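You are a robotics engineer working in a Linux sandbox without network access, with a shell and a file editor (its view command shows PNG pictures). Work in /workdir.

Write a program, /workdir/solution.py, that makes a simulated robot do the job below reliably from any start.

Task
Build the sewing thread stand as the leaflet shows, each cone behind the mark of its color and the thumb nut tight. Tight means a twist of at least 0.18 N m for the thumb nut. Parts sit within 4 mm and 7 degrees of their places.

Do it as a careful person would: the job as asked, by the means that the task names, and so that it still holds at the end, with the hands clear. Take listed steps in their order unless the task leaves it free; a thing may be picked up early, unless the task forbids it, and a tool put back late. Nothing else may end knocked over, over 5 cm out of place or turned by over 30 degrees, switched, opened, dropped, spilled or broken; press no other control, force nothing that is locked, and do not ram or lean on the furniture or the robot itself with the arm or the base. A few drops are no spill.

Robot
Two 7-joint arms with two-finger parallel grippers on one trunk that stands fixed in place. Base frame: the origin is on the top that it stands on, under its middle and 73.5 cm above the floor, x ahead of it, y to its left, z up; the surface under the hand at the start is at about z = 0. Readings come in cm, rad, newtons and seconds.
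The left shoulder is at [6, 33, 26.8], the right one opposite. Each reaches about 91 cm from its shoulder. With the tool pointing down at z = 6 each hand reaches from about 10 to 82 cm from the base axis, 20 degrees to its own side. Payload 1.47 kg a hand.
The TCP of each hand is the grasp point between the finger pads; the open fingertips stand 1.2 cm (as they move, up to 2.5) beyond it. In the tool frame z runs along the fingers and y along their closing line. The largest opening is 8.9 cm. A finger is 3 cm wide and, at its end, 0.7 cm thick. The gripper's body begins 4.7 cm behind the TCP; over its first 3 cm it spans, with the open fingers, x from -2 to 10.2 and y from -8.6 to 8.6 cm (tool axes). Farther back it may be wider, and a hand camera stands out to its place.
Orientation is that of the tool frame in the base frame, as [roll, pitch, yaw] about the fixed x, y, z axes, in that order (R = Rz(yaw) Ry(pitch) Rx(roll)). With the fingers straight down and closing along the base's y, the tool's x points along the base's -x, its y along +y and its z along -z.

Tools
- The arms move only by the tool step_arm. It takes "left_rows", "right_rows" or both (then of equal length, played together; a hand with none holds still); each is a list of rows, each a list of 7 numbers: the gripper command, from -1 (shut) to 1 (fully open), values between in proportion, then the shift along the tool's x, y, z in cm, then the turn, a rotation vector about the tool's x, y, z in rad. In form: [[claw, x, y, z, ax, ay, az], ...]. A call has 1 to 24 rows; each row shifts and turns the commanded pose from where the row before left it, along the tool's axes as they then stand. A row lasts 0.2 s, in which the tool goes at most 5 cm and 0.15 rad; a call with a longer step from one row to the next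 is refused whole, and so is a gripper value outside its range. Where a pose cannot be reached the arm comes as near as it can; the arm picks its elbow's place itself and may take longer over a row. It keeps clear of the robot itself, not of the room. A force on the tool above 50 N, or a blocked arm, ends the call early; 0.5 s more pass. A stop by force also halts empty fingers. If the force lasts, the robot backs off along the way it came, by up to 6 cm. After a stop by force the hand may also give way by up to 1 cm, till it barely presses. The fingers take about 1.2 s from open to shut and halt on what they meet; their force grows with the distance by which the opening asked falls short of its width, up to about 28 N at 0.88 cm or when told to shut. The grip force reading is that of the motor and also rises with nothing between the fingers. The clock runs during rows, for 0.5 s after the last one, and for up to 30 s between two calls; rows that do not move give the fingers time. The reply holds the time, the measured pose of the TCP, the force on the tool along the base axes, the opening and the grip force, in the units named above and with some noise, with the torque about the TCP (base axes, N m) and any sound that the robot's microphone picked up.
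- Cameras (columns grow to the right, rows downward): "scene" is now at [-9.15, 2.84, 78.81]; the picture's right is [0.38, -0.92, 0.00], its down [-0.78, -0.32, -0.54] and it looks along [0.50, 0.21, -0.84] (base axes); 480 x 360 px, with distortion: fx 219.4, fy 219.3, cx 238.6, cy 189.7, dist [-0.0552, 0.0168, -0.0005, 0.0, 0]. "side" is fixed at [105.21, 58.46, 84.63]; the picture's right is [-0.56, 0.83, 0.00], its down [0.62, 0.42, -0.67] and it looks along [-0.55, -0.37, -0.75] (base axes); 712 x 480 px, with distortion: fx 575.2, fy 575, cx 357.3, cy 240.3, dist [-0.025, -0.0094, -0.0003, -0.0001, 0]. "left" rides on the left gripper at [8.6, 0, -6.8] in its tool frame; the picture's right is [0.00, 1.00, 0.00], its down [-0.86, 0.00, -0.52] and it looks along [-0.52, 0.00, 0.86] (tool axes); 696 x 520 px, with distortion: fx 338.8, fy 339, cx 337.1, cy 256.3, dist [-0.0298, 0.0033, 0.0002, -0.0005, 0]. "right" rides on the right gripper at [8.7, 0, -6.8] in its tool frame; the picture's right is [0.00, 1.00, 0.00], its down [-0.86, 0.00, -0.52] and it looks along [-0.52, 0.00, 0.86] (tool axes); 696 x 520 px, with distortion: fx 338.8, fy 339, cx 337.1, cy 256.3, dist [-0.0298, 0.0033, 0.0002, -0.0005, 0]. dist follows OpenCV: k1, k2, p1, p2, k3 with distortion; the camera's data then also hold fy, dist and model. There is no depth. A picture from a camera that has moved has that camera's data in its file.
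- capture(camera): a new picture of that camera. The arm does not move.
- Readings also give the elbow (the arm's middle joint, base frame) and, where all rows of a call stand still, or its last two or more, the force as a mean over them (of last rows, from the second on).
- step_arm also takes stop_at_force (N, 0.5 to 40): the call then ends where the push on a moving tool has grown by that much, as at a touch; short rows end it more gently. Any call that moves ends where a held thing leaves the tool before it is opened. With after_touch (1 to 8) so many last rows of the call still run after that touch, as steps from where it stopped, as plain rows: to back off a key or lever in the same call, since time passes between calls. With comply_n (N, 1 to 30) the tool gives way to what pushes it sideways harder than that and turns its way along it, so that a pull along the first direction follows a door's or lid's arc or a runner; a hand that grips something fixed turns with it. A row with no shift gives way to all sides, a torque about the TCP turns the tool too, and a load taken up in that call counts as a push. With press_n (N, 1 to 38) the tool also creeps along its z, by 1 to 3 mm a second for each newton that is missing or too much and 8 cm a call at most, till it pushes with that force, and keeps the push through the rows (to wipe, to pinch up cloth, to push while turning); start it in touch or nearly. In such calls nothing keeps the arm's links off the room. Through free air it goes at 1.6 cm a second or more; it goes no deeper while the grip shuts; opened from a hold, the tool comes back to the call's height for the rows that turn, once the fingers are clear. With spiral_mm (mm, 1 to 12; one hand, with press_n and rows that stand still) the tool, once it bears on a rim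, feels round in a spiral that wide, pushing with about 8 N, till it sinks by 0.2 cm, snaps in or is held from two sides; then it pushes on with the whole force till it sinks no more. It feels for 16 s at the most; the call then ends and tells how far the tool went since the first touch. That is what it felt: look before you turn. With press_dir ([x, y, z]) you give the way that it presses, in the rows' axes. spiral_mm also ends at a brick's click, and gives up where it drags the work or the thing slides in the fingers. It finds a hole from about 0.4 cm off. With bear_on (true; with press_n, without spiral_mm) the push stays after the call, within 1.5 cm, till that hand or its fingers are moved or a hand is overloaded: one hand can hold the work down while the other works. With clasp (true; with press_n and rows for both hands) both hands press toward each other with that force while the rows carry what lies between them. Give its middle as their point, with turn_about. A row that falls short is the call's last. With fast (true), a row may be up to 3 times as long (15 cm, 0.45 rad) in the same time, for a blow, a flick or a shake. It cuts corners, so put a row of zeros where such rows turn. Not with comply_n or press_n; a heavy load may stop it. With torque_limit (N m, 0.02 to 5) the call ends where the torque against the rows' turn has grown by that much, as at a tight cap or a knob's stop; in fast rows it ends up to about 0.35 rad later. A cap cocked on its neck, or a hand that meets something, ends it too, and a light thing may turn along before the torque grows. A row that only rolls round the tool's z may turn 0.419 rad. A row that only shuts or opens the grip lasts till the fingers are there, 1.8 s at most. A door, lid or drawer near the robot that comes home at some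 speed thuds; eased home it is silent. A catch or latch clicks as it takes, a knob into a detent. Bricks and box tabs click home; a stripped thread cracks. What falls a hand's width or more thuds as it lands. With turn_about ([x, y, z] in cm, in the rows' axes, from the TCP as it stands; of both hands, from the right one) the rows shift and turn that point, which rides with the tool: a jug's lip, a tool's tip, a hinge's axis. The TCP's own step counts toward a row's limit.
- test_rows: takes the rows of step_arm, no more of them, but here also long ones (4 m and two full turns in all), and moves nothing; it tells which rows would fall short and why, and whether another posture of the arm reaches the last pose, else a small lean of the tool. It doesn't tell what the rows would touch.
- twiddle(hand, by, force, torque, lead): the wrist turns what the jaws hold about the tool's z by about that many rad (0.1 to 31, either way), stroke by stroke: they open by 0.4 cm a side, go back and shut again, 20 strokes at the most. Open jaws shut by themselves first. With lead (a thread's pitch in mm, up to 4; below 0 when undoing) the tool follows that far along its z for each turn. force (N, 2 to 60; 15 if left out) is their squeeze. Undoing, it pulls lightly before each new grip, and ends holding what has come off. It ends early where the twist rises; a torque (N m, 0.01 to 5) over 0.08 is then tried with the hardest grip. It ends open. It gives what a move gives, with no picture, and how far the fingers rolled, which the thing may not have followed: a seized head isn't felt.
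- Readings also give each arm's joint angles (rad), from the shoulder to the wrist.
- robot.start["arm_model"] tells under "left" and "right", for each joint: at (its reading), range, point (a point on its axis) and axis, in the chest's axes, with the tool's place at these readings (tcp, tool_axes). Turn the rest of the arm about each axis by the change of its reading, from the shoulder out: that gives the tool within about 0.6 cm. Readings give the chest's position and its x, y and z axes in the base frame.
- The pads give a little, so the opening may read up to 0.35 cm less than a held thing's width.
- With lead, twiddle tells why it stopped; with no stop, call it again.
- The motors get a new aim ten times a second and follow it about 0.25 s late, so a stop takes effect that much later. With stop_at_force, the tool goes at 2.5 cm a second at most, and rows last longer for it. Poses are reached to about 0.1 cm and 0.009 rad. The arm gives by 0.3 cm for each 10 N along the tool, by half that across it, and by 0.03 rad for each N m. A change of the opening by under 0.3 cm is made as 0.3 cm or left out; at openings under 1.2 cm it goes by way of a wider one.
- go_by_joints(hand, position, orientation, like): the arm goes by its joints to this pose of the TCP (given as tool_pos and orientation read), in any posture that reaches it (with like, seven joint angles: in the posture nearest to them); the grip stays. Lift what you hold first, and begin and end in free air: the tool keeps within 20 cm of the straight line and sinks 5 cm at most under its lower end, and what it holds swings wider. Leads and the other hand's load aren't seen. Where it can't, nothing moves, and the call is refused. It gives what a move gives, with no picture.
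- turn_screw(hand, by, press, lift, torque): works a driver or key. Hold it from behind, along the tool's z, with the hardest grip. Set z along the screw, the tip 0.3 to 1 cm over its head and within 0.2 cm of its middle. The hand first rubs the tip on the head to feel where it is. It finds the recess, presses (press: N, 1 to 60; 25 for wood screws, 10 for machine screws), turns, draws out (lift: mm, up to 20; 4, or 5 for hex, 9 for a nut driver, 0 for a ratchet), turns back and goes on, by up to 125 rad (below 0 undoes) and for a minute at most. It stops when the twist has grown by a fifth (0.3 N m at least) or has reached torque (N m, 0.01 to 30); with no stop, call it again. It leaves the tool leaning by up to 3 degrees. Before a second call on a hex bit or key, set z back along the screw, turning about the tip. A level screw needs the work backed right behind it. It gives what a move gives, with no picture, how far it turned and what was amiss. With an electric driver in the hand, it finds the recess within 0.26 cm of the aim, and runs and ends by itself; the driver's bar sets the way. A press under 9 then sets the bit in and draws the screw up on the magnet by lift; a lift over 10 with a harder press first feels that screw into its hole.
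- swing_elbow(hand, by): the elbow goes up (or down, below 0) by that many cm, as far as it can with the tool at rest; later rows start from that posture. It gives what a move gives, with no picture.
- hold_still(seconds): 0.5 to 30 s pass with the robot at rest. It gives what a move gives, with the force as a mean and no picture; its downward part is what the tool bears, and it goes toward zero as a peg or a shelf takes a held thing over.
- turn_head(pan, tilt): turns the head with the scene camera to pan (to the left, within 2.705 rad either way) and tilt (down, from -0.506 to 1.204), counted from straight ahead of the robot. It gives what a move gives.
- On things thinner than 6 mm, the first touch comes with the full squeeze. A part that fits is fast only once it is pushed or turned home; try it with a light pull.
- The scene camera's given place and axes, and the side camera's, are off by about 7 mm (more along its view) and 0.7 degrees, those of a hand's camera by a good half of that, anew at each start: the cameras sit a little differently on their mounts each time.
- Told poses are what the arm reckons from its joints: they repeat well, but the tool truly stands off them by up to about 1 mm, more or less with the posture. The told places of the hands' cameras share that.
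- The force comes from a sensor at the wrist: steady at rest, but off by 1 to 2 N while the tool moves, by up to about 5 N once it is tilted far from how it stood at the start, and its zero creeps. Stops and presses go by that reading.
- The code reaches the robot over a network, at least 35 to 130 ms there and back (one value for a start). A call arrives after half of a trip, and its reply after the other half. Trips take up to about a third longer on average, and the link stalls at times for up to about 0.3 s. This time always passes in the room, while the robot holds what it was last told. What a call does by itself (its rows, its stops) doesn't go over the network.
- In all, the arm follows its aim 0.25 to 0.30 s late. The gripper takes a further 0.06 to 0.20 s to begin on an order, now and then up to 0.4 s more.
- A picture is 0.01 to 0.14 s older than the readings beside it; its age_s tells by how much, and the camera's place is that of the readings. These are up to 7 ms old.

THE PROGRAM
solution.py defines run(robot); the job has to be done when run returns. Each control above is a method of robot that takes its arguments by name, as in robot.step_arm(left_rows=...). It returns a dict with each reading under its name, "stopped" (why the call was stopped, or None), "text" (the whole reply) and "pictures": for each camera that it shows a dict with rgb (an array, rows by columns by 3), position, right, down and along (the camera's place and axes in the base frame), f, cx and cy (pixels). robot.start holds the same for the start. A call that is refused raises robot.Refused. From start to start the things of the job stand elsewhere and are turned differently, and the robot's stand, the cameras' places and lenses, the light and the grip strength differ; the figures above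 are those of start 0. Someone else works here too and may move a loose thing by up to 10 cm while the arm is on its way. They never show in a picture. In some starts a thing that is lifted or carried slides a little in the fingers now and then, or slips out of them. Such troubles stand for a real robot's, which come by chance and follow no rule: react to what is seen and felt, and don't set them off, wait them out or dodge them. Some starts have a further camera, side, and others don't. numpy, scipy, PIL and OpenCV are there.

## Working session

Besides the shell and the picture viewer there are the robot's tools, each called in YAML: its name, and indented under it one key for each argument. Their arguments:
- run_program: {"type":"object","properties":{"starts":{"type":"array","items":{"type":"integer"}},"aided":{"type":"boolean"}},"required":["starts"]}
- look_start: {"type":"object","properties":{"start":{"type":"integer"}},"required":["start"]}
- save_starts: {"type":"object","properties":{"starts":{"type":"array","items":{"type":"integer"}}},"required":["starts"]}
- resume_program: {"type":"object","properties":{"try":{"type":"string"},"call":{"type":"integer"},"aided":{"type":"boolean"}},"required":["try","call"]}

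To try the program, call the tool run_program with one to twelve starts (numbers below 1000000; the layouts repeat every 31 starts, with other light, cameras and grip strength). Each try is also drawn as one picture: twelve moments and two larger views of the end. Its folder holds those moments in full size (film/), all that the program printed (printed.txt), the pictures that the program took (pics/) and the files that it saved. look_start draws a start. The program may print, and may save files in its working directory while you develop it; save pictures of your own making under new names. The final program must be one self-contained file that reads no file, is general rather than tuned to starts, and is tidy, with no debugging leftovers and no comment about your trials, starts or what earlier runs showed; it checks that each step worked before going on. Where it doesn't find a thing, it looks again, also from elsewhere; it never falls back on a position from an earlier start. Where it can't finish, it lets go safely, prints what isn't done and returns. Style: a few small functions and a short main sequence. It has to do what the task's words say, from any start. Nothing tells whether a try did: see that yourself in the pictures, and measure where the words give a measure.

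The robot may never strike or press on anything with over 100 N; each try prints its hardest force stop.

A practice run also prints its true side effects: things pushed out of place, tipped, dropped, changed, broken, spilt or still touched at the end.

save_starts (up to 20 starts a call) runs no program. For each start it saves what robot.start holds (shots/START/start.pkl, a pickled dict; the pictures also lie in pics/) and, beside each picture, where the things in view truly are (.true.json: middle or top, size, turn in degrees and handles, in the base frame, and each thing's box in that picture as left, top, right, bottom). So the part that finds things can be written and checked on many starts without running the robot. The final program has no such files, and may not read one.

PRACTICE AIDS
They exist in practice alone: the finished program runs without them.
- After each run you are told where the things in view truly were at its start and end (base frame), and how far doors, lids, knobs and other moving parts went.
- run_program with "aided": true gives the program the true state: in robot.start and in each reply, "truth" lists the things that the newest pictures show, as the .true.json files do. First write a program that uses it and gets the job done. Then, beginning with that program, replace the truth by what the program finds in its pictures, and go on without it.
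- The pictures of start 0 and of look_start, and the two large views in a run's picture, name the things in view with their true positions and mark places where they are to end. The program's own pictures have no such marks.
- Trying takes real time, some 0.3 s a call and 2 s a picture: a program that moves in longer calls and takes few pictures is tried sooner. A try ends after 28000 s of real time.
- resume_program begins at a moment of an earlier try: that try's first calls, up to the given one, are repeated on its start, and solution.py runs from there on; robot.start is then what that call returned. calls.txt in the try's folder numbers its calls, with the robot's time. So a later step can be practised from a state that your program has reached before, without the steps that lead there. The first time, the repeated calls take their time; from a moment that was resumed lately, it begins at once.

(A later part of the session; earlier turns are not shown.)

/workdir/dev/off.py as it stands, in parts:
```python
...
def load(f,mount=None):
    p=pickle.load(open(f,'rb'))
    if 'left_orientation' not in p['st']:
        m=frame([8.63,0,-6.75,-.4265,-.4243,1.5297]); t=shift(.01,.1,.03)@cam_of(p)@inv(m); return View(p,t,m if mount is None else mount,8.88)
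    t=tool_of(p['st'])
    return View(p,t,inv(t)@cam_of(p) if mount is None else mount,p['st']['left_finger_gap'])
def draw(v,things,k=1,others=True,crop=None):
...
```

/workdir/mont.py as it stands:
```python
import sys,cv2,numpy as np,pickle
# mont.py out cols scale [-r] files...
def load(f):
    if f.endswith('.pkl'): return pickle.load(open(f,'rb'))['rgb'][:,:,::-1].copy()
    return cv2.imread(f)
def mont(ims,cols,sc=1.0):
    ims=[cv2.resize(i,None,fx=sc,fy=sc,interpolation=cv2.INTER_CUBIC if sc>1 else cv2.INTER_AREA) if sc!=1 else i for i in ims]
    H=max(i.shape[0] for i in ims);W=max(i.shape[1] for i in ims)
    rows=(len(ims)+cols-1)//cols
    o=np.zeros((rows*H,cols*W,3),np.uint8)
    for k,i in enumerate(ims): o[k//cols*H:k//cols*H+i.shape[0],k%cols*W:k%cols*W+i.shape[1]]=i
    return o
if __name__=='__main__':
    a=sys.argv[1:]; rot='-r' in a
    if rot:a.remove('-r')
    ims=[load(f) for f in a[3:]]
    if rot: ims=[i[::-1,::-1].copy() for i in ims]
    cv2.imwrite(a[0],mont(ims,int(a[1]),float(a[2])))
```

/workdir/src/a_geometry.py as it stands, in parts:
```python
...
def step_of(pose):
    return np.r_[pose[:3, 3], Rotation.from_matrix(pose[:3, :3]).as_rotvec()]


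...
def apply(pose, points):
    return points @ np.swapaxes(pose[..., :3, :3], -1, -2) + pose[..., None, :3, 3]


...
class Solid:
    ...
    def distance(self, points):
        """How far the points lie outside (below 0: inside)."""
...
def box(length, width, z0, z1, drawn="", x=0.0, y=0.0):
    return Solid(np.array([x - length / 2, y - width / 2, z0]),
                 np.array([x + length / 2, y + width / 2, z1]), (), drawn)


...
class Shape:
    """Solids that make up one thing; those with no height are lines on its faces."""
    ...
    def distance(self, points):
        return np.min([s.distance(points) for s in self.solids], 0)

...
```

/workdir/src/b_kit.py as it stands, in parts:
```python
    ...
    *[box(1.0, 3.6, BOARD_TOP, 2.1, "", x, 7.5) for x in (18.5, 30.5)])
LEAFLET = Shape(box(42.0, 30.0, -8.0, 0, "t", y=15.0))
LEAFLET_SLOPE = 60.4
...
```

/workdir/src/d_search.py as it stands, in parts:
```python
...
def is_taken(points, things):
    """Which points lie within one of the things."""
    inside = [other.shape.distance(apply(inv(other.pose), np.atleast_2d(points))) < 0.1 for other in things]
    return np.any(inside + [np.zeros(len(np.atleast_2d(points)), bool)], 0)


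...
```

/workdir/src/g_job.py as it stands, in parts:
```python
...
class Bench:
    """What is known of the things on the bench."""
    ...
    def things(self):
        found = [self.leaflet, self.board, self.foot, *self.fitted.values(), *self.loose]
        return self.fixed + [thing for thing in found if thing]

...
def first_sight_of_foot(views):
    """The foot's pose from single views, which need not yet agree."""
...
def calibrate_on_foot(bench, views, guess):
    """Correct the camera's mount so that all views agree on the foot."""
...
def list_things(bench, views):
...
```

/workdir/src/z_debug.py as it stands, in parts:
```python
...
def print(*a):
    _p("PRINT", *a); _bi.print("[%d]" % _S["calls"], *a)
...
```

```bash
cd /workdir && cat src/g_job.py src/z_debug.py
```

```text
# ---------------------------------------------------------------- the bench

# The camera's places for a survey: x, y, z, and the hand's heading and lean.
SURVEY = [(50, 17, 40, 90, 18), (28, 20, 39, 80, 15), (22, 15, 38, 0, 18), (26, 17, 37, -80, 20),
          (50, 18, 36, -90, 35), (72, 17, 37, -70, 25), (76, 12, 37, 0, 24), (73, 19, 37, 60, 20),
          (50, 15, 37, 0, 25)]
COUNTS = {"cone": 3, "guide": 1, "mast": 1, "holder": 3, "nut": 1, "spindle": 3}


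class Bench:
    """What is known of the things on the bench."""

    def __init__(self, robot):
        self.arm, self.other_arm = Arm(robot, "left"), Arm(robot, "right")
        bases = [self.arm.points[0], self.other_arm.points[0], np.zeros(3)]
        self.fixed = [Thing("table", TABLE, np.eye(4))] + [Thing("pillar", PILLAR, shift(*p[:2])) for p in bases]
        self.leaflet = self.board = self.foot = None
        self.loose, self.fitted, self.marks = [], {}, ()

    @property
    def things(self):
        found = [self.leaflet, self.board, self.foot, *self.fitted.values(), *self.loose]
        return self.fixed + [thing for thing in found if thing]

    def around(self, thing):
        return [other for other in self.things if other is not thing]

    def move_foot(self, pose):
        for thing in self.fitted.values():
            thing.pose = pose @ inv(self.foot.pose) @ thing.pose
        self.foot.pose = pose


def park(arm):
    """Lift an idle arm and draw it back to its own side."""
    high = shift(z=max(0, 40 - arm.pose[2, 3])) @ arm.pose
    aside = high.copy()
    aside[:3, 3] = 30, arm.points[0, 1], 42
    for pose in (high, aside):
        if arm.slide(pose, pace=4.0):
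            raise Setback(f"the {arm.side} arm could not be parked")


def views_from(bench, poses):
    views = []
    for pose in poses:
        try:
            travel(bench.arm, pose, bench.things)
        except Setback:
            continue
        views.append(bench.arm.look())
    if not views:
        raise Setback("no place to look from")
    return views


def survey(bench):
    """Look the bench over, from slightly other places each time, and list what is on it."""
    arm = bench.arm
    if not arm.held:
        arm.grip(FULL_GAP)
    places = SURVEY + RANDOM.uniform(-1, 1, (len(SURVEY), 5)) * [2, 2, 1, 10, 3]
    views = views_from(bench, [shift(x, y, z) @ hand_turn(heading, lean) @ shift(*-arm.mount[:3, 3])
                               for x, y, z, heading, lean in places])
    if not bench.foot:
        calibrate_on_foot(bench, views, first_sight_of_foot(views))
    list_things(bench, views)
    return views


def first_sight_of_foot(views):
    """The foot's pose from single views, which need not yet agree."""
    for view in views:
        for foot in find("foot", 1, [view], []):
            if len(view.visible_edges(FOOT, foot.pose)) > 0.7 * len(FOOT.rows):
                return foot.pose
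    raise Setback("the foot was not found")


def calibrate_on_foot(bench, views, guess):
    """Correct the camera's mount so that all views agree on the foot."""
    sights = [(view, locate(FOOT, [view], guess, (0.7, 0.7, 0.7, 0.02, 0.02, 0.02))) for view in views
              if len(view.visible_edges(FOOT, guess)) > 0.5 * len(FOOT.rows)]
    sights = [(view, pose) for view, pose in sights if support(FOOT, pose, [view]) > 0.55]
    if len(sights) < 3:
        raise Setback("the foot was seen too seldom")
    mount, pose = calibrate(*zip(*sights))
    for view in views:
        view.mount = mount
    if np.mean([support(FOOT, pose, [view]) > 0.5 for view, _ in sights]) < 0.7:
        raise Setback("the views of the foot do not agree")
    bench.arm.mount, bench.foot = mount, Thing("foot", FOOT, pose)


def list_things(bench, views):
    for name in ("leaflet", "board"):
        found = find(name, 1, views, [])
        if not found and not getattr(bench, name):
            raise Setback(f"the {name} was not found")
        setattr(bench, name, found[0] if found else getattr(bench, name))
    if not follow_foot(bench, views):
        for foot in find("foot", 1, views, [bench.leaflet]):
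            bench.move_foot(foot.pose)
    before, bench.loose = bench.loose, [bench.arm.held] if bench.arm.held else []
    for name, count in COUNTS.items():
        count -= sum(thing.name == name for thing in bench.things)
        guesses = [thing.pose for thing in before if thing.name == name]
        bench.loose += find(name, count, views, bench.things, guesses) if count else []
    cones = [thing for thing in bench.things if thing.name == "cone" and thing is not bench.arm.held]
    thread = np.vstack([rod(1.5, 1.3, 2.0, 5.0).outline(height, 0.4)[0] for height in (0, 0.5, 1)])
    samples = [colours_at(views, cone.pose, thread, bench.around(cone)) for cone in cones]
    for cone, colour in zip(cones, name_colours(samples)):
        cone.colour = colour


def follow_foot(bench, views):
    """Correct the foot's pose, if it is still about where it was."""
    others = bench.around(bench.foot)
    pose = locate(FOOT, views, bench.foot.pose, (0.25, 0.25, 0.04, 0.002, 0.002, 0.015), others)
    found = support(FOOT, pose, views, others) > 0.5
    if found:
        bench.move_foot(pose)
    return found


def get_ready(bench):
    """Survey the bench, calibrate the camera from close by and read the marks."""
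    park(bench.other_arm)
    bench.foot = None
    views = survey(bench)
    centre = bench.foot.pose @ [0, -1.5, PLATE_TOP, 1]
    aims = [shift(*centre[:3]) @ hand_turn(heading, lean) @ shift(z=-2) for heading, lean in
            ((100, -5), (70, 45), (0, -5), (-10, 50), (-100, -5), (-70, 45))]
    back = (bench.arm.mount @ shift(z=21))[:3, 3]
    views += views_from(bench, [aim @ shift(*-back) for aim in aims])
    calibrate_on_foot(bench, views, bench.foot.pose)
    for thing in bench.loose:
        slack = np.array(SEARCHES[thing.name].slack) / 2
        thing.pose = locate(thing.shape, views, thing.pose, slack, bench.around(thing))
    spots = [np.array([[x + dx, MARK_Y, PLATE_TOP] for dx in (-0.7, 0, 0.7)]) for x in BOSSES]
    bench.marks = name_colours([colours_at(views, bench.foot.pose, points) for points in spots])


# ------------------------------------------------------ taking and putting

def sight(bench, view, thing, slack, pivot=None):
    """Correct a thing's pose from a close view; tells whether it is there."""
    others = bench.around(thing)
    pose = locate(thing.shape, [view], thing.pose, slack, others, pivot)
    found = support(thing.shape, pose, [view], others) > 0.7 * SEARCHES[thing.name].least
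    if found:
        thing.pose = pose
    return found


def facing(pose, like):
    """A round thing's pose, turned about its own axis to face as `like` does."""
    x, y, _ = pose[:3, :3].T @ like[:3, 0]
    return pose @ turn(z=np.degrees(np.arctan2(y, x)))


def reach_for(bench, arm, thing, grasp_pose):
    """Bring the open fingers round a thing, looking at it before and on arrival."""
    kind = KINDS[thing.name]
    yaw = 0 if kind.round else 0.02
    travel(arm, backed_off(thing.pose @ grasp_pose), bench.things)
    arm.grip(kind.width + 2.0)
    if not sight(bench, arm.look(), thing, (0.25, 0.25, 0.06, 0.015, 0.015, yaw)):
        raise Setback(f"the {thing.name} is no longer where it was")
    goal = thing.pose @ grasp_pose
    if arm.slide(goal, pace=0.5, force=8) or norm((arm.pose - goal)[:3, 3]) > 0.35:
        raise Setback(f"the hand did not get to the {thing.name}")
    if not sight(bench, arm.look(), thing, (0.12, 0.12, 0.05, 0.01, 0.01, yaw)):
        raise Setback(f"the {thing.name} is not between the fingers")


def take(bench, arm, thing, grasp_pose):
    kind = KINDS[thing.name]
    reach_for(bench, arm, thing, grasp_pose)
    arm.grip(0)
    if abs(arm.gap - kind.width) > 0.45:
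        raise Setback(f"the fingers did not close on the {thing.name}")
    arm.hold(thing, between_pads(inv(arm.pose) @ thing.pose, inv(grasp_pose)))
    if arm.slide(shift(z=3.8) @ arm.pose, pace=0.6, force=15):
        raise Setback(f"the {thing.name} did not come up")


def between_pads(seen, planned):
    """Flat pads keep of a part's offset from the planned grasp only what lies in their plane."""
    return frame(step_of(seen @ inv(planned)) * [1, 0, 1, 0, 1, 0]) @ planned


def still_held(arm):
    return arm.held is not None and arm.gap > KINDS[arm.held.name].width - 0.6


def check_grip(bench, arm, view):
    """Measure how the part now sits in the fingers."""
    thing = arm.held
    pads = arm.pose @ shift(z=1.2)
    if not still_held(arm):
        raise Setback(f"the {thing.name} slipped out")
    if not (sight(bench, view, thing, (0.04, 0.02, 0.04, 0.004, 0.008, 0.004), pads)
            or sight(bench, view, thing, (0.5, 0.03, 0.6, 0.01, 0.15, 0.01), pads)):
        raise Setback(f"the {thing.name} is not seen in the hand")
    arm.hold(thing, inv(arm.pose) @ thing.pose)


def centre_on(arm, pose):
    """Bring the held part to a pose, its underside as exactly as the arm can."""
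    if arm.slide(pose @ inv(arm.in_hand), pace=0.5, force=6):
        raise Setback(f"the {arm.held.name} bumped into something")
    for _ in range(4):
        error = (pose - arm.held.pose)[:3, 3]
        if norm(error[:2]) < 0.035:
            break
        arm.slide(shift(*error[:2]) @ arm.pose)


def lower_to(arm, pose, pace, force):
    """Lower the held part till it touches; tells how far it stays above `pose`."""
    way = (pose - arm.held.pose)[:3, 3]
    arm.slide(shift(*way - [0, 0, 0.35]) @ arm.pose, pace, force)
    if not still_held(arm):
        raise Setback(f"the {arm.held.name} slipped out")
    return (arm.held.pose - pose)[2, 3]


HOPS = [np.eye(4)] + [turn(z=2.0 * (k % 3 - 1)) @ shift(r * np.sin(a), r * np.cos(a)) for r, n in ((0.13, 6), (0.26, 12))
                      for k, a in enumerate(np.arange(n) * 2 * np.pi * (n // 2 + 1) / n)]


def seat(arm, entry, place):
    """Thread the held part in at `entry` and lower it to `place`; hop about while it lands on a rim."""
    depth = (entry - place)[2, 3]
    inside = entry @ shift(z=-min(depth, 0.6))
    centre_on(arm, entry @ shift(z=1.0))
    for hop in HOPS:
        centre_on(arm, entry @ hop @ shift(z=0.35))
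        if lower_to(arm, inside @ hop, 0.12, 4) < 0.2:
            break
        arm.slide(shift(z=0.5) @ arm.pose)
    else:
        raise Setback(f"the {arm.held.name} did not go in")
    for hop in HOPS[:9] if depth > 0.6 else ():
        if lower_to(arm, place @ hop, 0.25, 6) < 0.22:
            return
        arm.slide(shift(z=0.35) @ arm.pose)
        centre_on(arm, place @ hop @ shift(z=(arm.held.pose - place)[2, 3]))
    if depth > 0.6:
        raise Setback(f"the {arm.held.name} did not go down")


def let_go(arm):
    """Open the fingers and draw the hand back."""
    opening = min(FULL_GAP, max(arm.gap, KINDS[arm.held.name].width if arm.held else 0) + 1.4)
    arm.held = None
    arm.grip(opening)
    if arm.slide(backed_off(arm.pose), pace=0.5, force=10):
        raise Setback("the hand caught on something")


# -------------------------------------------------------------------- steps

@dataclass(frozen=True)
class Step:
    """A part of the stand and its place on the foot."""
    name: str
    x: float
    y: float
    z: float
    onto: str = ""    # the part that it is threaded onto
    colour: str = ""

    def __str__(self):
        return f"{self.colour} {self.name}".strip()


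def leaflet_steps(marks):
    """The parts in the leaflet's order; of three alike, the middle one first."""
    row = [(BOSSES[k], marks[k]) for k in (1, 0, 2)]
    return [Step("mast", 0, SOCKET_Y, PLATE_TOP),
            *[Step("spindle", x, 0, PLATE_TOP) for x, _ in row],
            *[Step("holder", x, 0, BOSS_TOP, "spindle") for x, _ in row],
            *[Step("cone", x, 0, BOSS_TOP + 0.5, "spindle", colour) for x, colour in row],
            Step("guide", 0, SOCKET_Y, PLATE_TOP + SADDLE_FLOOR, "mast"),
            Step("nut", 0, SOCKET_Y, PLATE_TOP + STUD_TOP - 0.5, "mast")]


def post_of(bench, step):
    """The spindle or mast that a part is threaded onto, if any."""
    return bench.fitted.get(Step(step.onto, step.x, step.y, PLATE_TOP))


def place_of(bench, step, above=0.0):
    """The part's pose at its place, or on its way there; posts stand loose and may lean."""
    post = post_of(bench, step)
    if not post:
        return bench.foot.pose @ shift(step.x, step.y, step.z + above)
    on_post = post.pose @ shift(z=step.z - PLATE_TOP + above)
    if post.name == "mast":
        return on_post
    return pose_from(on_post[:3, 3], bench.foot.pose[:3, :3].T)


def choose(bench, step):
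    """A loose part for this step and a grasp for it; what stands in the way is set aside first."""
    parts = [thing for thing in bench.loose if (thing.name, thing.colour) == (step.name, step.colour)]
    parts.sort(key=lambda thing: norm((thing.pose - bench.foot.pose)[:3, 3]))
    if not parts:
        raise Setback(f"no {step} was found")
    for part in parts:
        grasp_pose = plan_carry(bench.arm, part, place_of(bench, step), bench.things)
        if grasp_pose is not None:
            return part, grasp_pose
    make_room(bench, parts[0], place_of(bench, step))
    raise Setback(f"the {step} was out of reach")


def make_room(bench, part, place):
    """Set aside a neighbour that is in the hand's way, or else the part itself."""
    movable = [thing for thing in bench.loose if thing.name in ("cone", "holder", "nut") and thing is not part]
    for neighbour in sorted(movable, key=lambda thing: norm((thing.pose - part.pose)[:3, 3]))[:2]:
        if plan_carry(bench.arm, part, place, bench.around(neighbour)) is not None:
            return set_aside(bench, bench.arm, neighbour, part)
    return set_aside(bench, bench.arm, part, part)


def free_spots(bench, thing, away_from):
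    """Places on the board for a thing, the roomiest first."""
    spots = [bench.board.pose @ shift(x, y, BOARD_TOP) for x in range(-30, 31, 3) for y in range(-8, 9, 2)]
    points = np.array([spot[:3, 3] for spot in spots]) + [0, 0, 0.7]
    others = [other for other in bench.around(thing) if other.name != "table"]
    lifted = {"board": np.array([0, 0, 9.0])}
    room = np.min([other.shape.distance(apply(inv(other.pose), points + lifted.get(other.name, 0)))
                   for other in others], 0)
    merit = room.clip(None, 8) + 0.1 * norm(points - away_from.pose[:3, 3], axis=1).clip(None, 20)
    return [spots[k] for k in np.argsort(-merit) if room[k] > 3.5]


def set_aside(bench, arm, thing, away_from):
    for spot in free_spots(bench, thing, away_from)[:5]:
        grasp_pose = plan_carry(arm, thing, spot, bench.things)
        if grasp_pose is not None:
            take(bench, arm, thing, grasp_pose)
            return set_down(bench, arm, spot)
    raise Setback(f"the {thing.name} cannot be reached")


def hover_by(bench, arm, place):
    """Carry the held part to beside a place and look at both; gives the turn to put it in."""
    thing, kind = arm.held, KINDS[arm.held.name]
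    plan, _ = plan_put(arm, kind, arm.in_hand, place, bench.around(thing))
    if plan is None:
        raise Setback(f"no way to put the {thing.name} down")
    heading, side = plan
    travel(arm, hovering(place @ turn(z=heading) @ inv(arm.in_hand), kind.depth, side), bench.things)
    view = arm.look()
    check_grip(bench, arm, view)
    return view, turn(z=heading)


def set_down(bench, arm, spot):
    _, heading = hover_by(bench, arm, spot)
    centre_on(arm, spot @ heading @ shift(z=1.5))
    if lower_to(arm, spot, 0.2, 4) > 0.4:
        raise Setback(f"the {arm.held.name} met something on its way down")
    let_go(arm)


def put_on(bench, step):
    """Fit the held part to the stand and see that it sits in its place."""
    arm, thing, post = bench.arm, bench.arm.held, post_of(bench, step)
    view, heading = hover_by(bench, arm, place_of(bench, step))
    if not follow_foot(bench, [view]):
        raise Setback("the foot is no longer where it was")
    if post and not sight(bench, view, post, post_slack(post)):
        raise Setback(f"the {post.name} is not seen on the stand")
    seat(arm, place_of(bench, step, KINDS[step.name].depth) @ heading, place_of(bench, step) @ heading)
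    let_go(arm)
    view = arm.look()
    if not (sight(bench, view, thing, (0.1, 0.1, 0.1, 0.04, 0.04, 0.03)) and is_seated(bench, step, thing)):
        raise Setback(f"the {step} does not sit in its place")
    bench.loose.remove(thing)
    bench.fitted[step] = thing


def post_slack(post):
    return 0.04, 0.04, 0.01, 0.025, 0.025, 0.05 * (post.name == "mast")


def is_seated(bench, step, thing):
    place = place_of(bench, step)
    return norm((thing.pose - place)[:3, 3]) < 0.35 and tilt_between(thing.pose, place) < 6


def fit(bench, step):
    if not bench.arm.held:
        take(bench, bench.arm, *choose(bench, step))
    put_on(bench, step)


def tighten(bench, step):
    """Turn the thumb nut down till it is tight on the guide arm."""
    arm, nut, kind = bench.arm, bench.fitted[step], KINDS["nut"]
    grasp_pose, _ = plan_take(arm, nut, 0, kind.tips[0], bench.around(nut))
    if grasp_pose is None:
        raise Setback("the thumb nut cannot be reached from above")
    reach_for(bench, arm, nut, grasp_pose)
    for _ in range(4):
        arm.record(arm.robot.twiddle(hand=arm.side, by=31, lead=THREAD_PITCH, torque=TIGHT))
        if "rose to the torque" in arm.state["text"]:
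            break
    else:
        raise Setback("the thumb nut does not get tight")
    let_go(arm)
    sight(bench, arm.look(), nut, (0.15, 0.15, 0.6, 0.02, 0.02, 0))


THREAD_PITCH, TIGHT = 1.25, 0.25


def recover(bench):
    """After a setback: get the hand clear and look everything over again."""
    arm = bench.arm
    if still_held(arm):
        arm.slide(shift(z=KINDS[arm.held.name].depth + 1.0) @ arm.pose, pace=0.5, force=15)
    elif arm.pose[2, 3] < 24:
        let_go(arm)
    arm.held = arm.held if still_held(arm) else None
    if bench.marks:
        survey(bench)


def attempt(bench, action, *arguments, tries=5):
    """Do an action, starting it afresh after each setback; tells whether it worked."""
    for count in range(tries):
        try:
            if count:
                recover(bench)
            action(bench, *arguments)
            return True
        except Setback as setback:
            print(f"Setback: {setback}.")
    return False


def run(robot):
    bench = Bench(robot)
    if not attempt(bench, get_ready):
        print("Not done: nothing is built, as the parts were not found.")
        return
    steps = leaflet_steps(bench.marks)
    for step in steps:
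        if not attempt(bench, fit, step):
            print("Not done:", step)
            return
    attempt(bench, tighten, steps[-1])
    park(bench.arm)


# ======== debug layer (dev builds only)
import pickle as _pk, time as _tm, builtins as _bi, traceback as _tb, re as _re
np.set_printoptions(precision=2, suppress=True, linewidth=200)
_log = open("log.txt", "w"); _S = {"n": 0, "truth": [], "calls": 0, "bench": None, "short": []}
def _p(*a):
    b = _S["bench"]; _bi.print("[%d %.0fs]" % (_S["calls"], b.arm.state["time_s"] if b else 0), *a, file=_log, flush=True)
def print(*a):
    _p("PRINT", *a); _bi.print("[%d]" % _S["calls"], *a)
class _Rob:
    def __init__(s, r): s.r = r; s.start = r.start; s.Refused = r.Refused
    def __getattr__(s, k):
        def f(**kw):
            _S["calls"] += 1
            o = getattr(s.r, k)(**kw)
            if "truth" in o and k == "capture": _S["truth"] = o["truth"]
            ex = [l for l in o["text"].split("\n") if not _re.match(r"(time_s|left_|right_|chest|head|left joints|right joints)", l) and l.strip() and k != "capture" and not l.startswith("truth")]
            if o.get("stopped") or k == "twiddle" or any("sound" in l or "heard" in l for l in ex): _p("   ", k, "F", o.get("left_ft_force"), "gap", o.get("left_finger_gap"), "|".join(ex)[:400])
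            return o
        return f
def _true(t):
    key = {"cone": "mini", "board": "parts board"}.get(t.name, t.name); c = middle(t)
    if t.name == "foot": c = (t.pose @ shift(0, -2.07, 1.8))[:3, 3]
    T = [x for x in _S["truth"] if key in x["name"]]
    if not T: return ""
    x = min(T, key=lambda x: norm(c - x["centre"])); return "err(mm) %s tilt %.1f/%s" % (((c - x["centre"]) * 10).round(1), tilt_between(t.pose, np.eye(4)), x["tilt"])
_look = Arm.look
def _l(self):
    cap = {}
    global View
    V0 = View
    def V(p, *a): cap["p"] = p; return V0(p, *a)
    View = V
    try: v = _look(self)
    finally: View = V0
    _S["n"] += 1; v.n = _S["n"]; p = dict(cap["p"]); p["rgb"] = cv2.imencode(".png", p["rgb"])[1]
    b = _S["bench"]
    _pk.dump(dict(p=p, tool=v.tool, mount=v.mount, gap=self.gap, truth=_S["truth"], held=self.held and b.things.index(self.held), things=[(t.name, t.pose, t.colour) for t in b.things]), open("v%03d.pkl" % v.n, "wb"))
    return v
Arm.look = _l
def _wrap(name, after=None, before=None):
    f = globals()[name]
    def g(*a, **k):
        if before: before(*a, **k)
        t0 = _tm.process_time(); r = f(*a, **k)
        if after: after(r, *a, **k)
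        if _tm.process_time() - t0 > 15 and name in ("find", "plan_carry"): _p("slow", name, _tm.process_time() - t0)
        return r
    globals()[name] = g
_sup = support
def support(*a, **k):
    _S["sup"] = _sup(*a, **k); return _S["sup"]
def _b(bench, view, thing, *a): _S["was"] = thing.pose
_wrap("sight", lambda r, bench, view, thing, *a: _p("  sight v%d" % view.n, thing.name, r, "sup %.2f" % _S["sup"], "moved", step_of(inv(_S["was"]) @ thing.pose) * [10, 10, 10, 57, 57, 57], _true(thing)), _b)
_wrap("follow_foot", lambda r, bench, views: _p("  foot v%d" % views[0].n, r, "sup %.2f" % _S["sup"], "moved", step_of(inv(_S["was"]) @ bench.foot.pose) * [10, 10, 10, 57, 57, 57], _true(bench.foot)), lambda bench, views: _S.update(was=bench.foot.pose))
_wrap("find", lambda r, name, count, views, known, *a: _p("  find", name, count, [(t.pose[:3, 3].round(1).tolist(), round(tilt_between(t.pose, np.eye(4))), round(_sup(t.shape, t.pose, views, known), 2)) for t in r]))
_wrap("calibrate_on_foot", lambda r, bench, views, g: _p("  calib", step_of(bench.arm.mount).round(3).tolist(), _true(bench.foot), np.array([_sup(FOOT, bench.foot.pose, [v]) for v in views])))
_wrap("lower_to", lambda r, arm, *a: _p("  lower %.2f" % r, "F", arm.state[arm.side + "_ft_force"], "gap", arm.gap))
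_wrap("centre_on", lambda r, arm, pose: _p("  centre", (pose - arm.held.pose)[:3, 3] * 10))
_wrap("take", lambda r, bench, arm, *a: _p("  taken gap", arm.gap), lambda bench, arm, t, g: _p("TAKE", arm.side, t.name, t.colour, t.pose[:3, 3], "lean %.0f head %.0f" % (np.degrees(np.arcsin(g[2, 0])), np.degrees(np.arctan2(*(t.pose @ g)[[1, 0], 0])))))
_wrap("put_on", None, lambda bench, step: _p("PUT", step, step.x))
_sw = Arm.swing
def _s(self, pose, joints):
    try: _sw(self, pose, joints)
    except Setback as e: _p("   swing failed", pose[:3, 3], joints, e); raise
    e = step_of(inv(self.pose) @ pose)
    if norm(e[:3]) > .3 or np.abs(self.joints - joints).max() > .25: _p("   swing off", e, self.joints - joints)
Arm.swing = _s
_B = Bench.__init__
def _bi_(self, robot): _B(self, robot); _S["bench"] = self
Bench.__init__ = _bi_
_run = run
def run(robot):
    try: _run(_Rob(robot))
    except Exception: _p(_tb.format_exc()); _bi.print(_tb.format_exc()[-600:])
    _p("END cpu %.0f" % _tm.process_time())
```

```bash
cd /workdir && cat dev/off.py dev/t4.py dev/t2.py; ls runs | tail -30
```

```text
import sys,glob,pickle,time,os
exec(''.join(open(f).read() for f in sorted(glob.glob('/workdir/src/[a-y]_*.py'))),globals())
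np.set_printoptions(precision=2,suppress=True,linewidth=220)
def tool_of(st,h='left'):
    T=np.eye(4);T[:3,:3]=Rotation.from_euler('xyz',st[h+'_orientation']).as_matrix();T[:3,3]=st[h+'_tool_pos'];return T
def cam_of(p):
    T=np.eye(4);T[:3,:3]=Rotation.from_matrix(np.array([p['right'],p['down'],p['along']]).T).as_matrix();T[:3,3]=p['position'];return T
def load(f,mount=None):
    p=pickle.load(open(f,'rb'))
    if 'left_orientation' not in p['st']:
        m=frame([8.63,0,-6.75,-.4265,-.4243,1.5297]); t=shift(.01,.1,.03)@cam_of(p)@inv(m); return View(p,t,m if mount is None else mount,8.88)
    t=tool_of(p['st'])
    return View(p,t,inv(t)@cam_of(p) if mount is None else mount,p['st']['left_finger_gap'])
def draw(v,things,k=1,others=True,crop=None):
    im=v.rgb.clip(0,255).astype(np.uint8)[:,:,::-1].copy(); o=np.zeros(2)
    if crop is not None:
        c=v.project(np.eye(4),np.array([crop[0]],float))[0]; r=crop[1]; o=np.rint(c-r)
        im=cv2.warpAffine(im,np.array([[1,0,-o[0]],[0,1,-o[1]]],float),(2*r,2*r))
    im=cv2.resize(im,None,fx=k,fy=k,interpolation=cv2.INTER_CUBIC)
    for t in things:
        w=v.visible_edges(t.shape,t.pose,[x for x in things if x is not t and x.name not in('board','leaflet')] if others else [])
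        px,n=v.trace(t.shape,t.pose,w); c=v.closeness(t.shape,t.pose,w,1.5)>0
        for p,ok in zip(px,c): cv2.circle(im,tuple(np.rint(((p-o+.5)*k-.5)*16).astype(int)),16 if k>1.5 else 10,(0,255,0) if ok else (255,0,255),-1,cv2.LINE_AA,4)
    return im
sys.path.insert(0,'/workdir')
from mont import mont
exec(open('/workdir/dev/off.py').read())
import types
cal=pickle.load(open('dev/cal.pkl','rb'))
for d in [f'runs/011_start{s}' for s in sys.argv[1].split(',')]:
    T=pickle.load(open(d+'/truth.pkl','rb')); t0=time.time()
    V=[load(d+'/v%d.pkl'%i) for i in range(7)]
    for v in V: v.mount=V[0].mount
    b=Bench(types.SimpleNamespace(start=pickle.load(open('shots/'+d[14:]+'/start.pkl','rb'))))
    calibrate_on_foot(b,V,cal[d][1]); o=''; known=b.things
    for name,S in SEARCHES.items():
        t0=time.time(); C=sweep(S.shape,V,S.rests,S.pitch,known if name not in('board','foot') else []); o+=' '+name+'(%.0fs)'%(time.time()-t0)
        for x in [x for x in T if {'cone':'mini','board':'parts board'}.get(name,name) in x['name']]:
            mid={'foot':shift(y=-2.07),'leaflet':turn(x=-60.4)@shift(y=9.6)}.get(name,shift(z=S.shape.height/2))
            r=[i for i,c in enumerate(C) if norm((c@mid)[:2,3]-x['centre'][:2])<(3 if name in('leaflet','board') else 1.2)]
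            o+=' %s'%(r[0] if r else '-')
            if r and name!='board': known=known+[Thing(name,S.shape,C[r[0]])]
    print(d[9:],o,flush=True)
exec(open('/workdir/dev/off.py').read())
import types
for d in [f'runs/011_start{s}' for s in sys.argv[1].split(',')]:
    T=pickle.load(open(d+'/truth.pkl','rb')); t0=time.time()
    V=[load(d+'/v%d.pkl'%i) for i in range(7)]
    for v in V: v.mount=V[0].mount
    b=Bench(types.SimpleNamespace(start=pickle.load(open('shots/'+d[14:]+'/start.pkl','rb'))))
    calibrate_on_foot(b,V,first_sight_of_foot(V)); list_things(b,V); o=''
    for t in b.things[4:]:
        tt=[x for x in T if {'cone':'mini','board':'parts board'}.get(t.name,t.name) in x['name'] and t.colour in x['name']]
        e=min([norm((middle(t)-x['centre'])[:2]) for x in tt] or [0]); o+=' %s%.2f%s'%(t.name[0],support(t.shape,t.pose,V,b.around(t)),'' if e<.3 or t.name in('foot','leaflet') else '(%.1f)'%e)
    print(d[9:],len(b.loose),o,'%.0fs'%(time.time()-t0),flush=True)
003_start0
004_start0
005_start0
006_start0
007_start0
008_start7
009_start7
010_start7
011_start0
011_start1
011_start11
011_start15
011_start22
011_start24
011_start26
011_start28
011_start3
011_start30
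011_start4
011_start6
```

```bash
cd /workdir && python - <<'E'
import re
s=open('src/b_kit.py').read()
s=s.replace('LEAFLET = Shape(box(42.0, 30.0, -8.0, 0, "t", y=15.0))','LEAFLET = Shape(box(42.0, 30.0, -8.0, 0, y=15.0), box(42.0, 9.5, 0, 0, "t", y=4.75),\n                box(15.1, 6.8, 0, 0, "t", 10.05, 4.6))')
open('src/b_kit.py','w').write(s)
E
export OMP_NUM_THREADS=1; (timeout 560 python dev/t2.py 0,1,3,4,6,7 > /tmp/a.txt 2>&1 &) ; timeout 560 python dev/t2.py 11,15,22,24,26,28,30; cat /tmp/a.txt
```

```text
start11 10  l1.00 b0.63 f0.95 c0.96 c0.91 c0.83 m0.45(25.2) h0.94 h0.93 n0.97 s0.65(34.9) s0.68(37.3) s0.60(26.9) 139s
start15 12  l1.00 b0.72 f0.95 c0.93 c0.84 c0.84 g0.99 m0.58(0.4) h0.94 h0.88 h0.64(22.4) n0.82(37.1) s0.78(1.9) s0.61(1.4) s0.57(1.2) 93s
start22 10  l1.00 b0.67 f0.94 c0.92 c0.86 c0.84 g1.00 m0.47(24.0) h0.90 n0.80(40.2) s0.50(12.6) s0.65(37.2) s0.65(20.0) 160s
start24 10  l1.00 b0.74 f0.89 c0.95 c0.89 c0.89 g0.98 m0.67 h0.86 n0.76(42.8) s0.59(31.0) s0.58(39.8) s0.55(25.0) 156s
start0 10  l0.98 b0.72 f0.94 c0.97 c0.95 c0.89 g0.98 h0.93 h0.58(43.2) n0.86(42.9) s0.37(12.0) s0.51(35.8) s0.49(14.1) 95s
start1 12  l0.96 b0.62 f0.92 c0.96 c0.90 c0.82 g0.97 m0.71 h0.88 h0.80 h0.80 n0.95 s0.56(0.3) s0.42(0.8) s0.42(21.6) 38s
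start3 12  l0.98 b0.61 f0.94 c0.96 c0.89 c0.89 g0.98 m0.65(0.4) h0.94 h0.91 h0.90 n0.92 s0.45(0.8) s0.74(15.3) s0.74(19.6) 104s
start4 12  l0.93 b0.59 f0.94 c0.98 c0.95 c0.76 g0.98 m0.71 h0.89 h0.88 h0.87 n0.98 s0.67(0.4) s0.44(1.1) s0.73(15.4) 104s
start6 12  l0.98 b0.67 f0.96 c0.96 c0.93 c0.90 g0.99 m0.72 h0.97 h0.92 h0.87 n0.95 s0.46(0.9) s0.67(38.0) s0.65(20.8) 105s
Traceback (most recent call last):
  File "/workdir/dev/t2.py", line 4, in <module>
    T=pickle.load(open(d+'/truth.pkl','rb')); t0=time.time()
                  ~~~~^^^^^^^^^^^^^^^^^^^^^
FileNotFoundError: [Errno 2] No such file or directory: 'runs/011_start7/truth.pkl'
```

```bash
cd /workdir && pkill -f t2.py; cat > dev/t5.py <<'E'
exec(open('/workdir/dev/off.py').read())
import types
s=sys.argv[1]; d=f'runs/011_start{s}'
T=pickle.load(open(d+'/truth.pkl','rb')); t0=time.time()
V=[load(d+'/v%d.pkl'%i) for i in range(7)]
for v in V: v.mount=V[0].mount
b=Bench(types.SimpleNamespace(start=pickle.load(open('shots/'+d[14:]+'/start.pkl','rb'))))
calibrate_on_foot(b,V,first_sight_of_foot(V)); list_things(b,V)
for t in b.things[4:]: print(t.name,step_of(t.pose))
for x in T: print(x['name'],x['centre'])
ims=[draw(v,b.things[4:]) for v in V[:6]]
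cv2.imwrite('pics/t5.png',np.vstack([np.hstack(ims[:3]),np.hstack(ims[3:])]))
E
OMP_NUM_THREADS=1 python dev/t5.py 3
```

```text
leaflet [51.08 -1.08  0.41  0.03  1.56  2.69]
board [51.57 16.2  -0.2  -0.   -0.   -0.05]
foot [51.45 12.89  0.74  0.   -0.   -0.05]
cone [33.47  9.47  0.79 -0.01 -0.    0.  ]
cone [23.19  8.48  0.82 -0.01  0.03  0.  ]
cone [75.19  7.68  0.86  0.01  0.01  0.  ]
guide [76.41 22.59  1.96  0.    0.    3.1 ]
mast [67.46  8.32  0.86  0.02  0.06 -0.04]
holder [ 4.   15.05 -0.1  -0.01 -0.    0.  ]
holder [86.07  7.61  0.72 -0.    0.    0.  ]
holder [60.91 25.    0.82  0.    0.    0.  ]
nut [21.39 25.    0.67 -0.01 -0.04  0.  ]
spindle [30.7  20.14  0.96  0.    0.06  0.  ]
spindle [25.9  20.48  0.88  0.01  0.03  0.  ]
spindle [53.43 26.65  1.17 -2.2   0.06  2.19]
thread stand foot [51.4, 10.8, 2.7]
mast [68.3, 7.9, 8.7]
spindle [35.8, 19.9, 4.9]
cone holder [86.1, 7.6, 2.5]
red mini cone [23.5, 8.6, 4.5]
spindle [31.3, 20.1, 4.9]
cone holder [61.0, 25.0, 2.5]
yellow mini cone [75.3, 7.6, 4.5]
spindle [26.8, 20.3, 4.9]
cone holder [4.1, 15.1, 1.6]
blue mini cone [33.5, 9.5, 4.5]
guide arm [76.5, 22.6, 2.5]
thumb nut [21.4, 25.0, 1.7]
thread stand parts board [51.7, 16.2, 1.6]
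thread stand leaflet [50.7, -10.7, 13.3]
```

View /workdir/pics/t5.png

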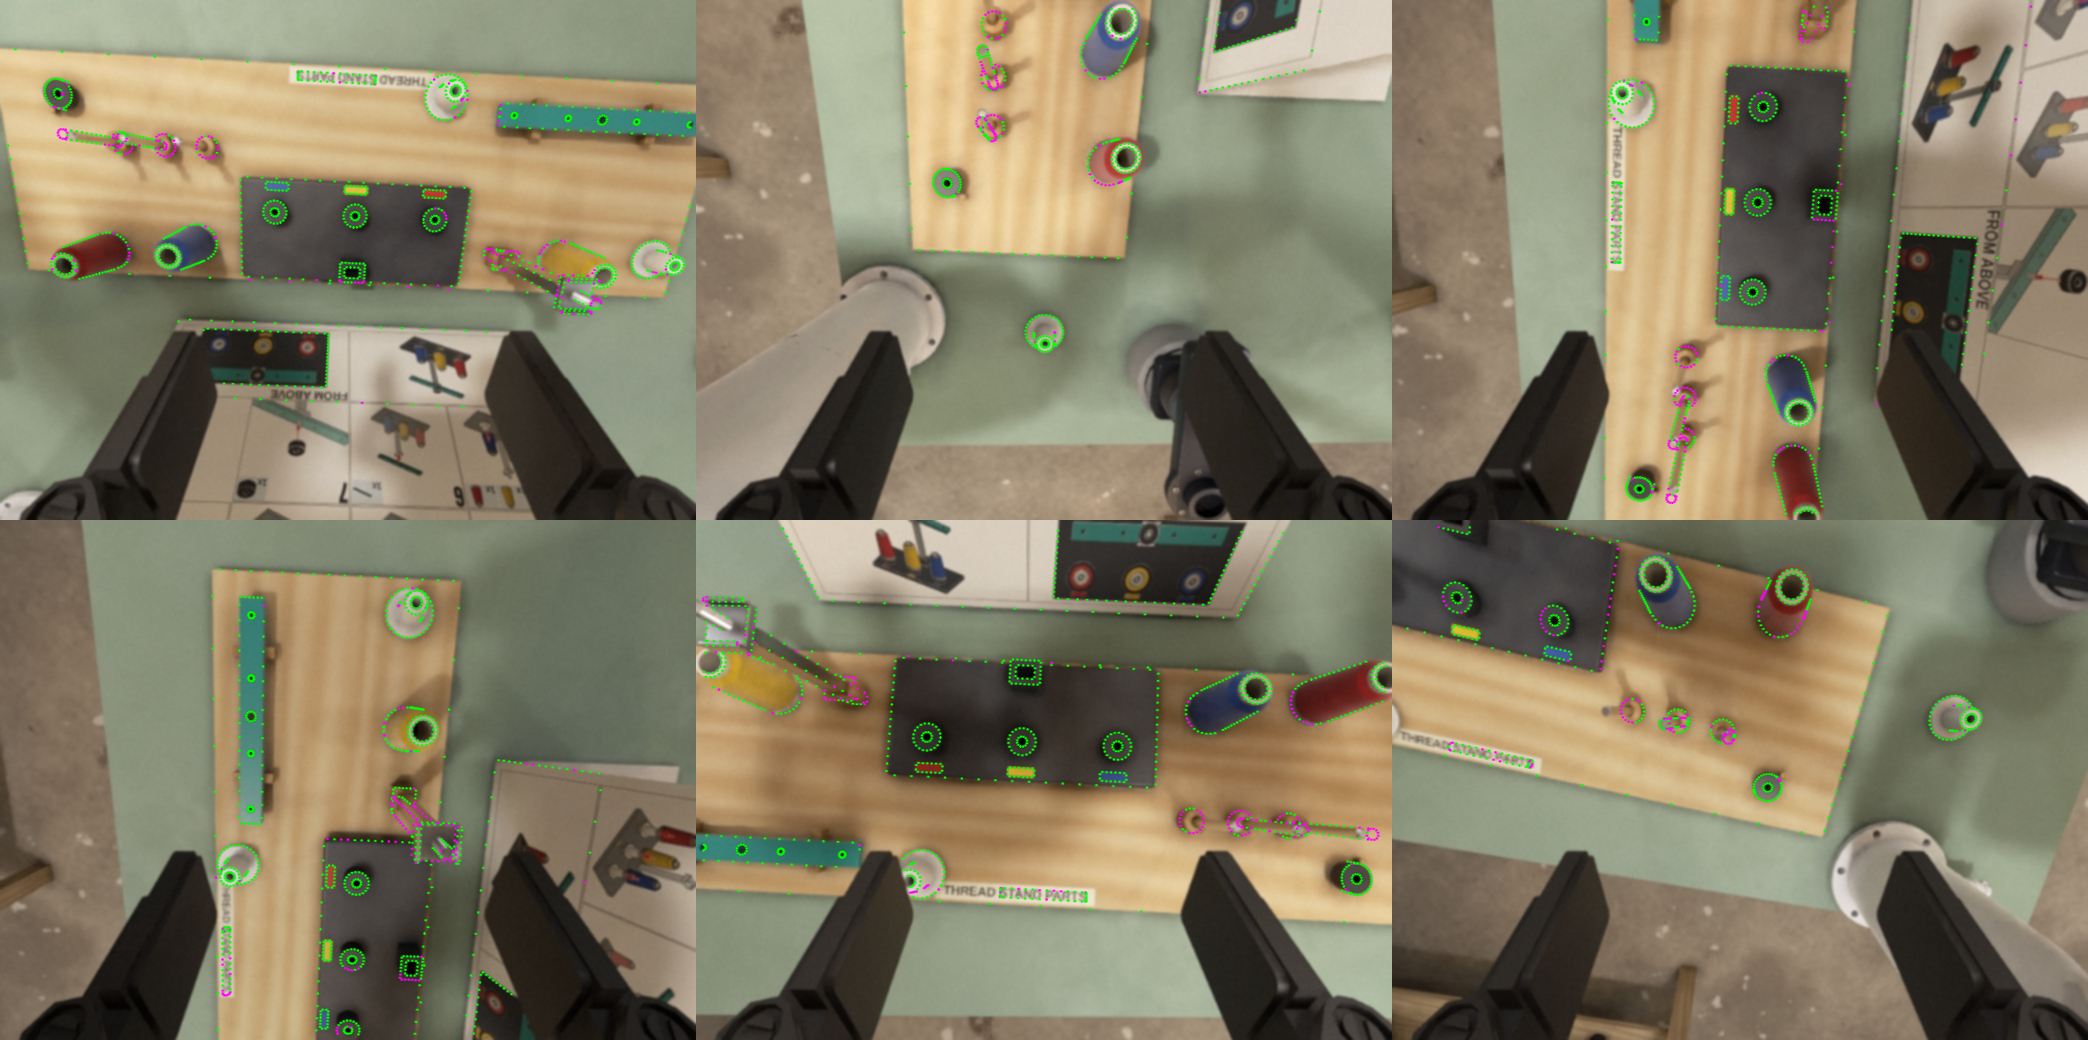

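```bash
cd /workdir && python - <<'E'
s=open('src/d_search.py').read()
s=s.replace('''    """Which points lie within one of the things."""
    inside = [other.shape.distance(apply(inv(other.pose), np.atleast_2d(points))) < 0.1 for other in things]
''','''    """Which points lie within one of the things; the board's cups and blocks hold parts."""
    inside = [other.shape.distance(apply(inv(other.pose), np.atleast_2d(points))) < 0.1
              for other in things if other.name != "board"]
''')
open('src/d_search.py','w').write(s)
E
OMP_NUM_THREADS=1 python dev/t5.py 24
```

```text
leaflet [37.03 38.26  0.36  0.   -1.6  -2.7 ]
board [50.26 17.99 -0.14 -0.   -0.    0.04]
foot [50.42 14.69  0.85  0.   -0.    0.04]
cone [32.    9.87  0.95 -0.    0.    0.  ]
cone [22.49  9.24  0.92  0.01 -0.01  0.  ]
cone [74.57 11.55  0.87 -0.    0.    0.  ]
guide [74.42 26.52  2.18 -0.   -0.    0.04]
mast [67.53 11.25  0.83 -0.    0.    0.04]
holder [87.11 10.8   0.97  0.   -0.    0.  ]
holder [25.96 19.81 -0.29  0.25  0.18  0.  ]
nut [30.12 19.72 -0.09  0.02  0.01  0.  ]
spindle [59.6  -1.73  0.54  2.19  0.07 -2.19]
spindle [71.56 -1.02  0.54  2.19  0.06 -2.19]
spindle [48.75 -2.06  1.3   2.19  0.07 -2.19]
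thread stand foot [50.5, 12.5, 2.7]
mast [67.6, 11.2, 8.7]
spindle [34.1, 20.3, 4.9]
cone holder [87.1, 10.7, 2.5]
red mini cone [22.4, 9.1, 4.5]
spindle [29.6, 20.1, 4.9]
cone holder [50.7, 29.7, 2.5]
yellow mini cone [74.6, 11.5, 4.5]
spindle [25.2, 19.9, 4.9]
cone holder [40.8, 30.1, 2.3]
blue mini cone [32.0, 9.9, 4.5]
guide arm [74.4, 26.5, 2.5]
thumb nut [18.0, 22.6, 1.7]
thread stand parts board [50.3, 18.0, 1.6]
thread stand leaflet [52.0, -11.5, 13.3]
```

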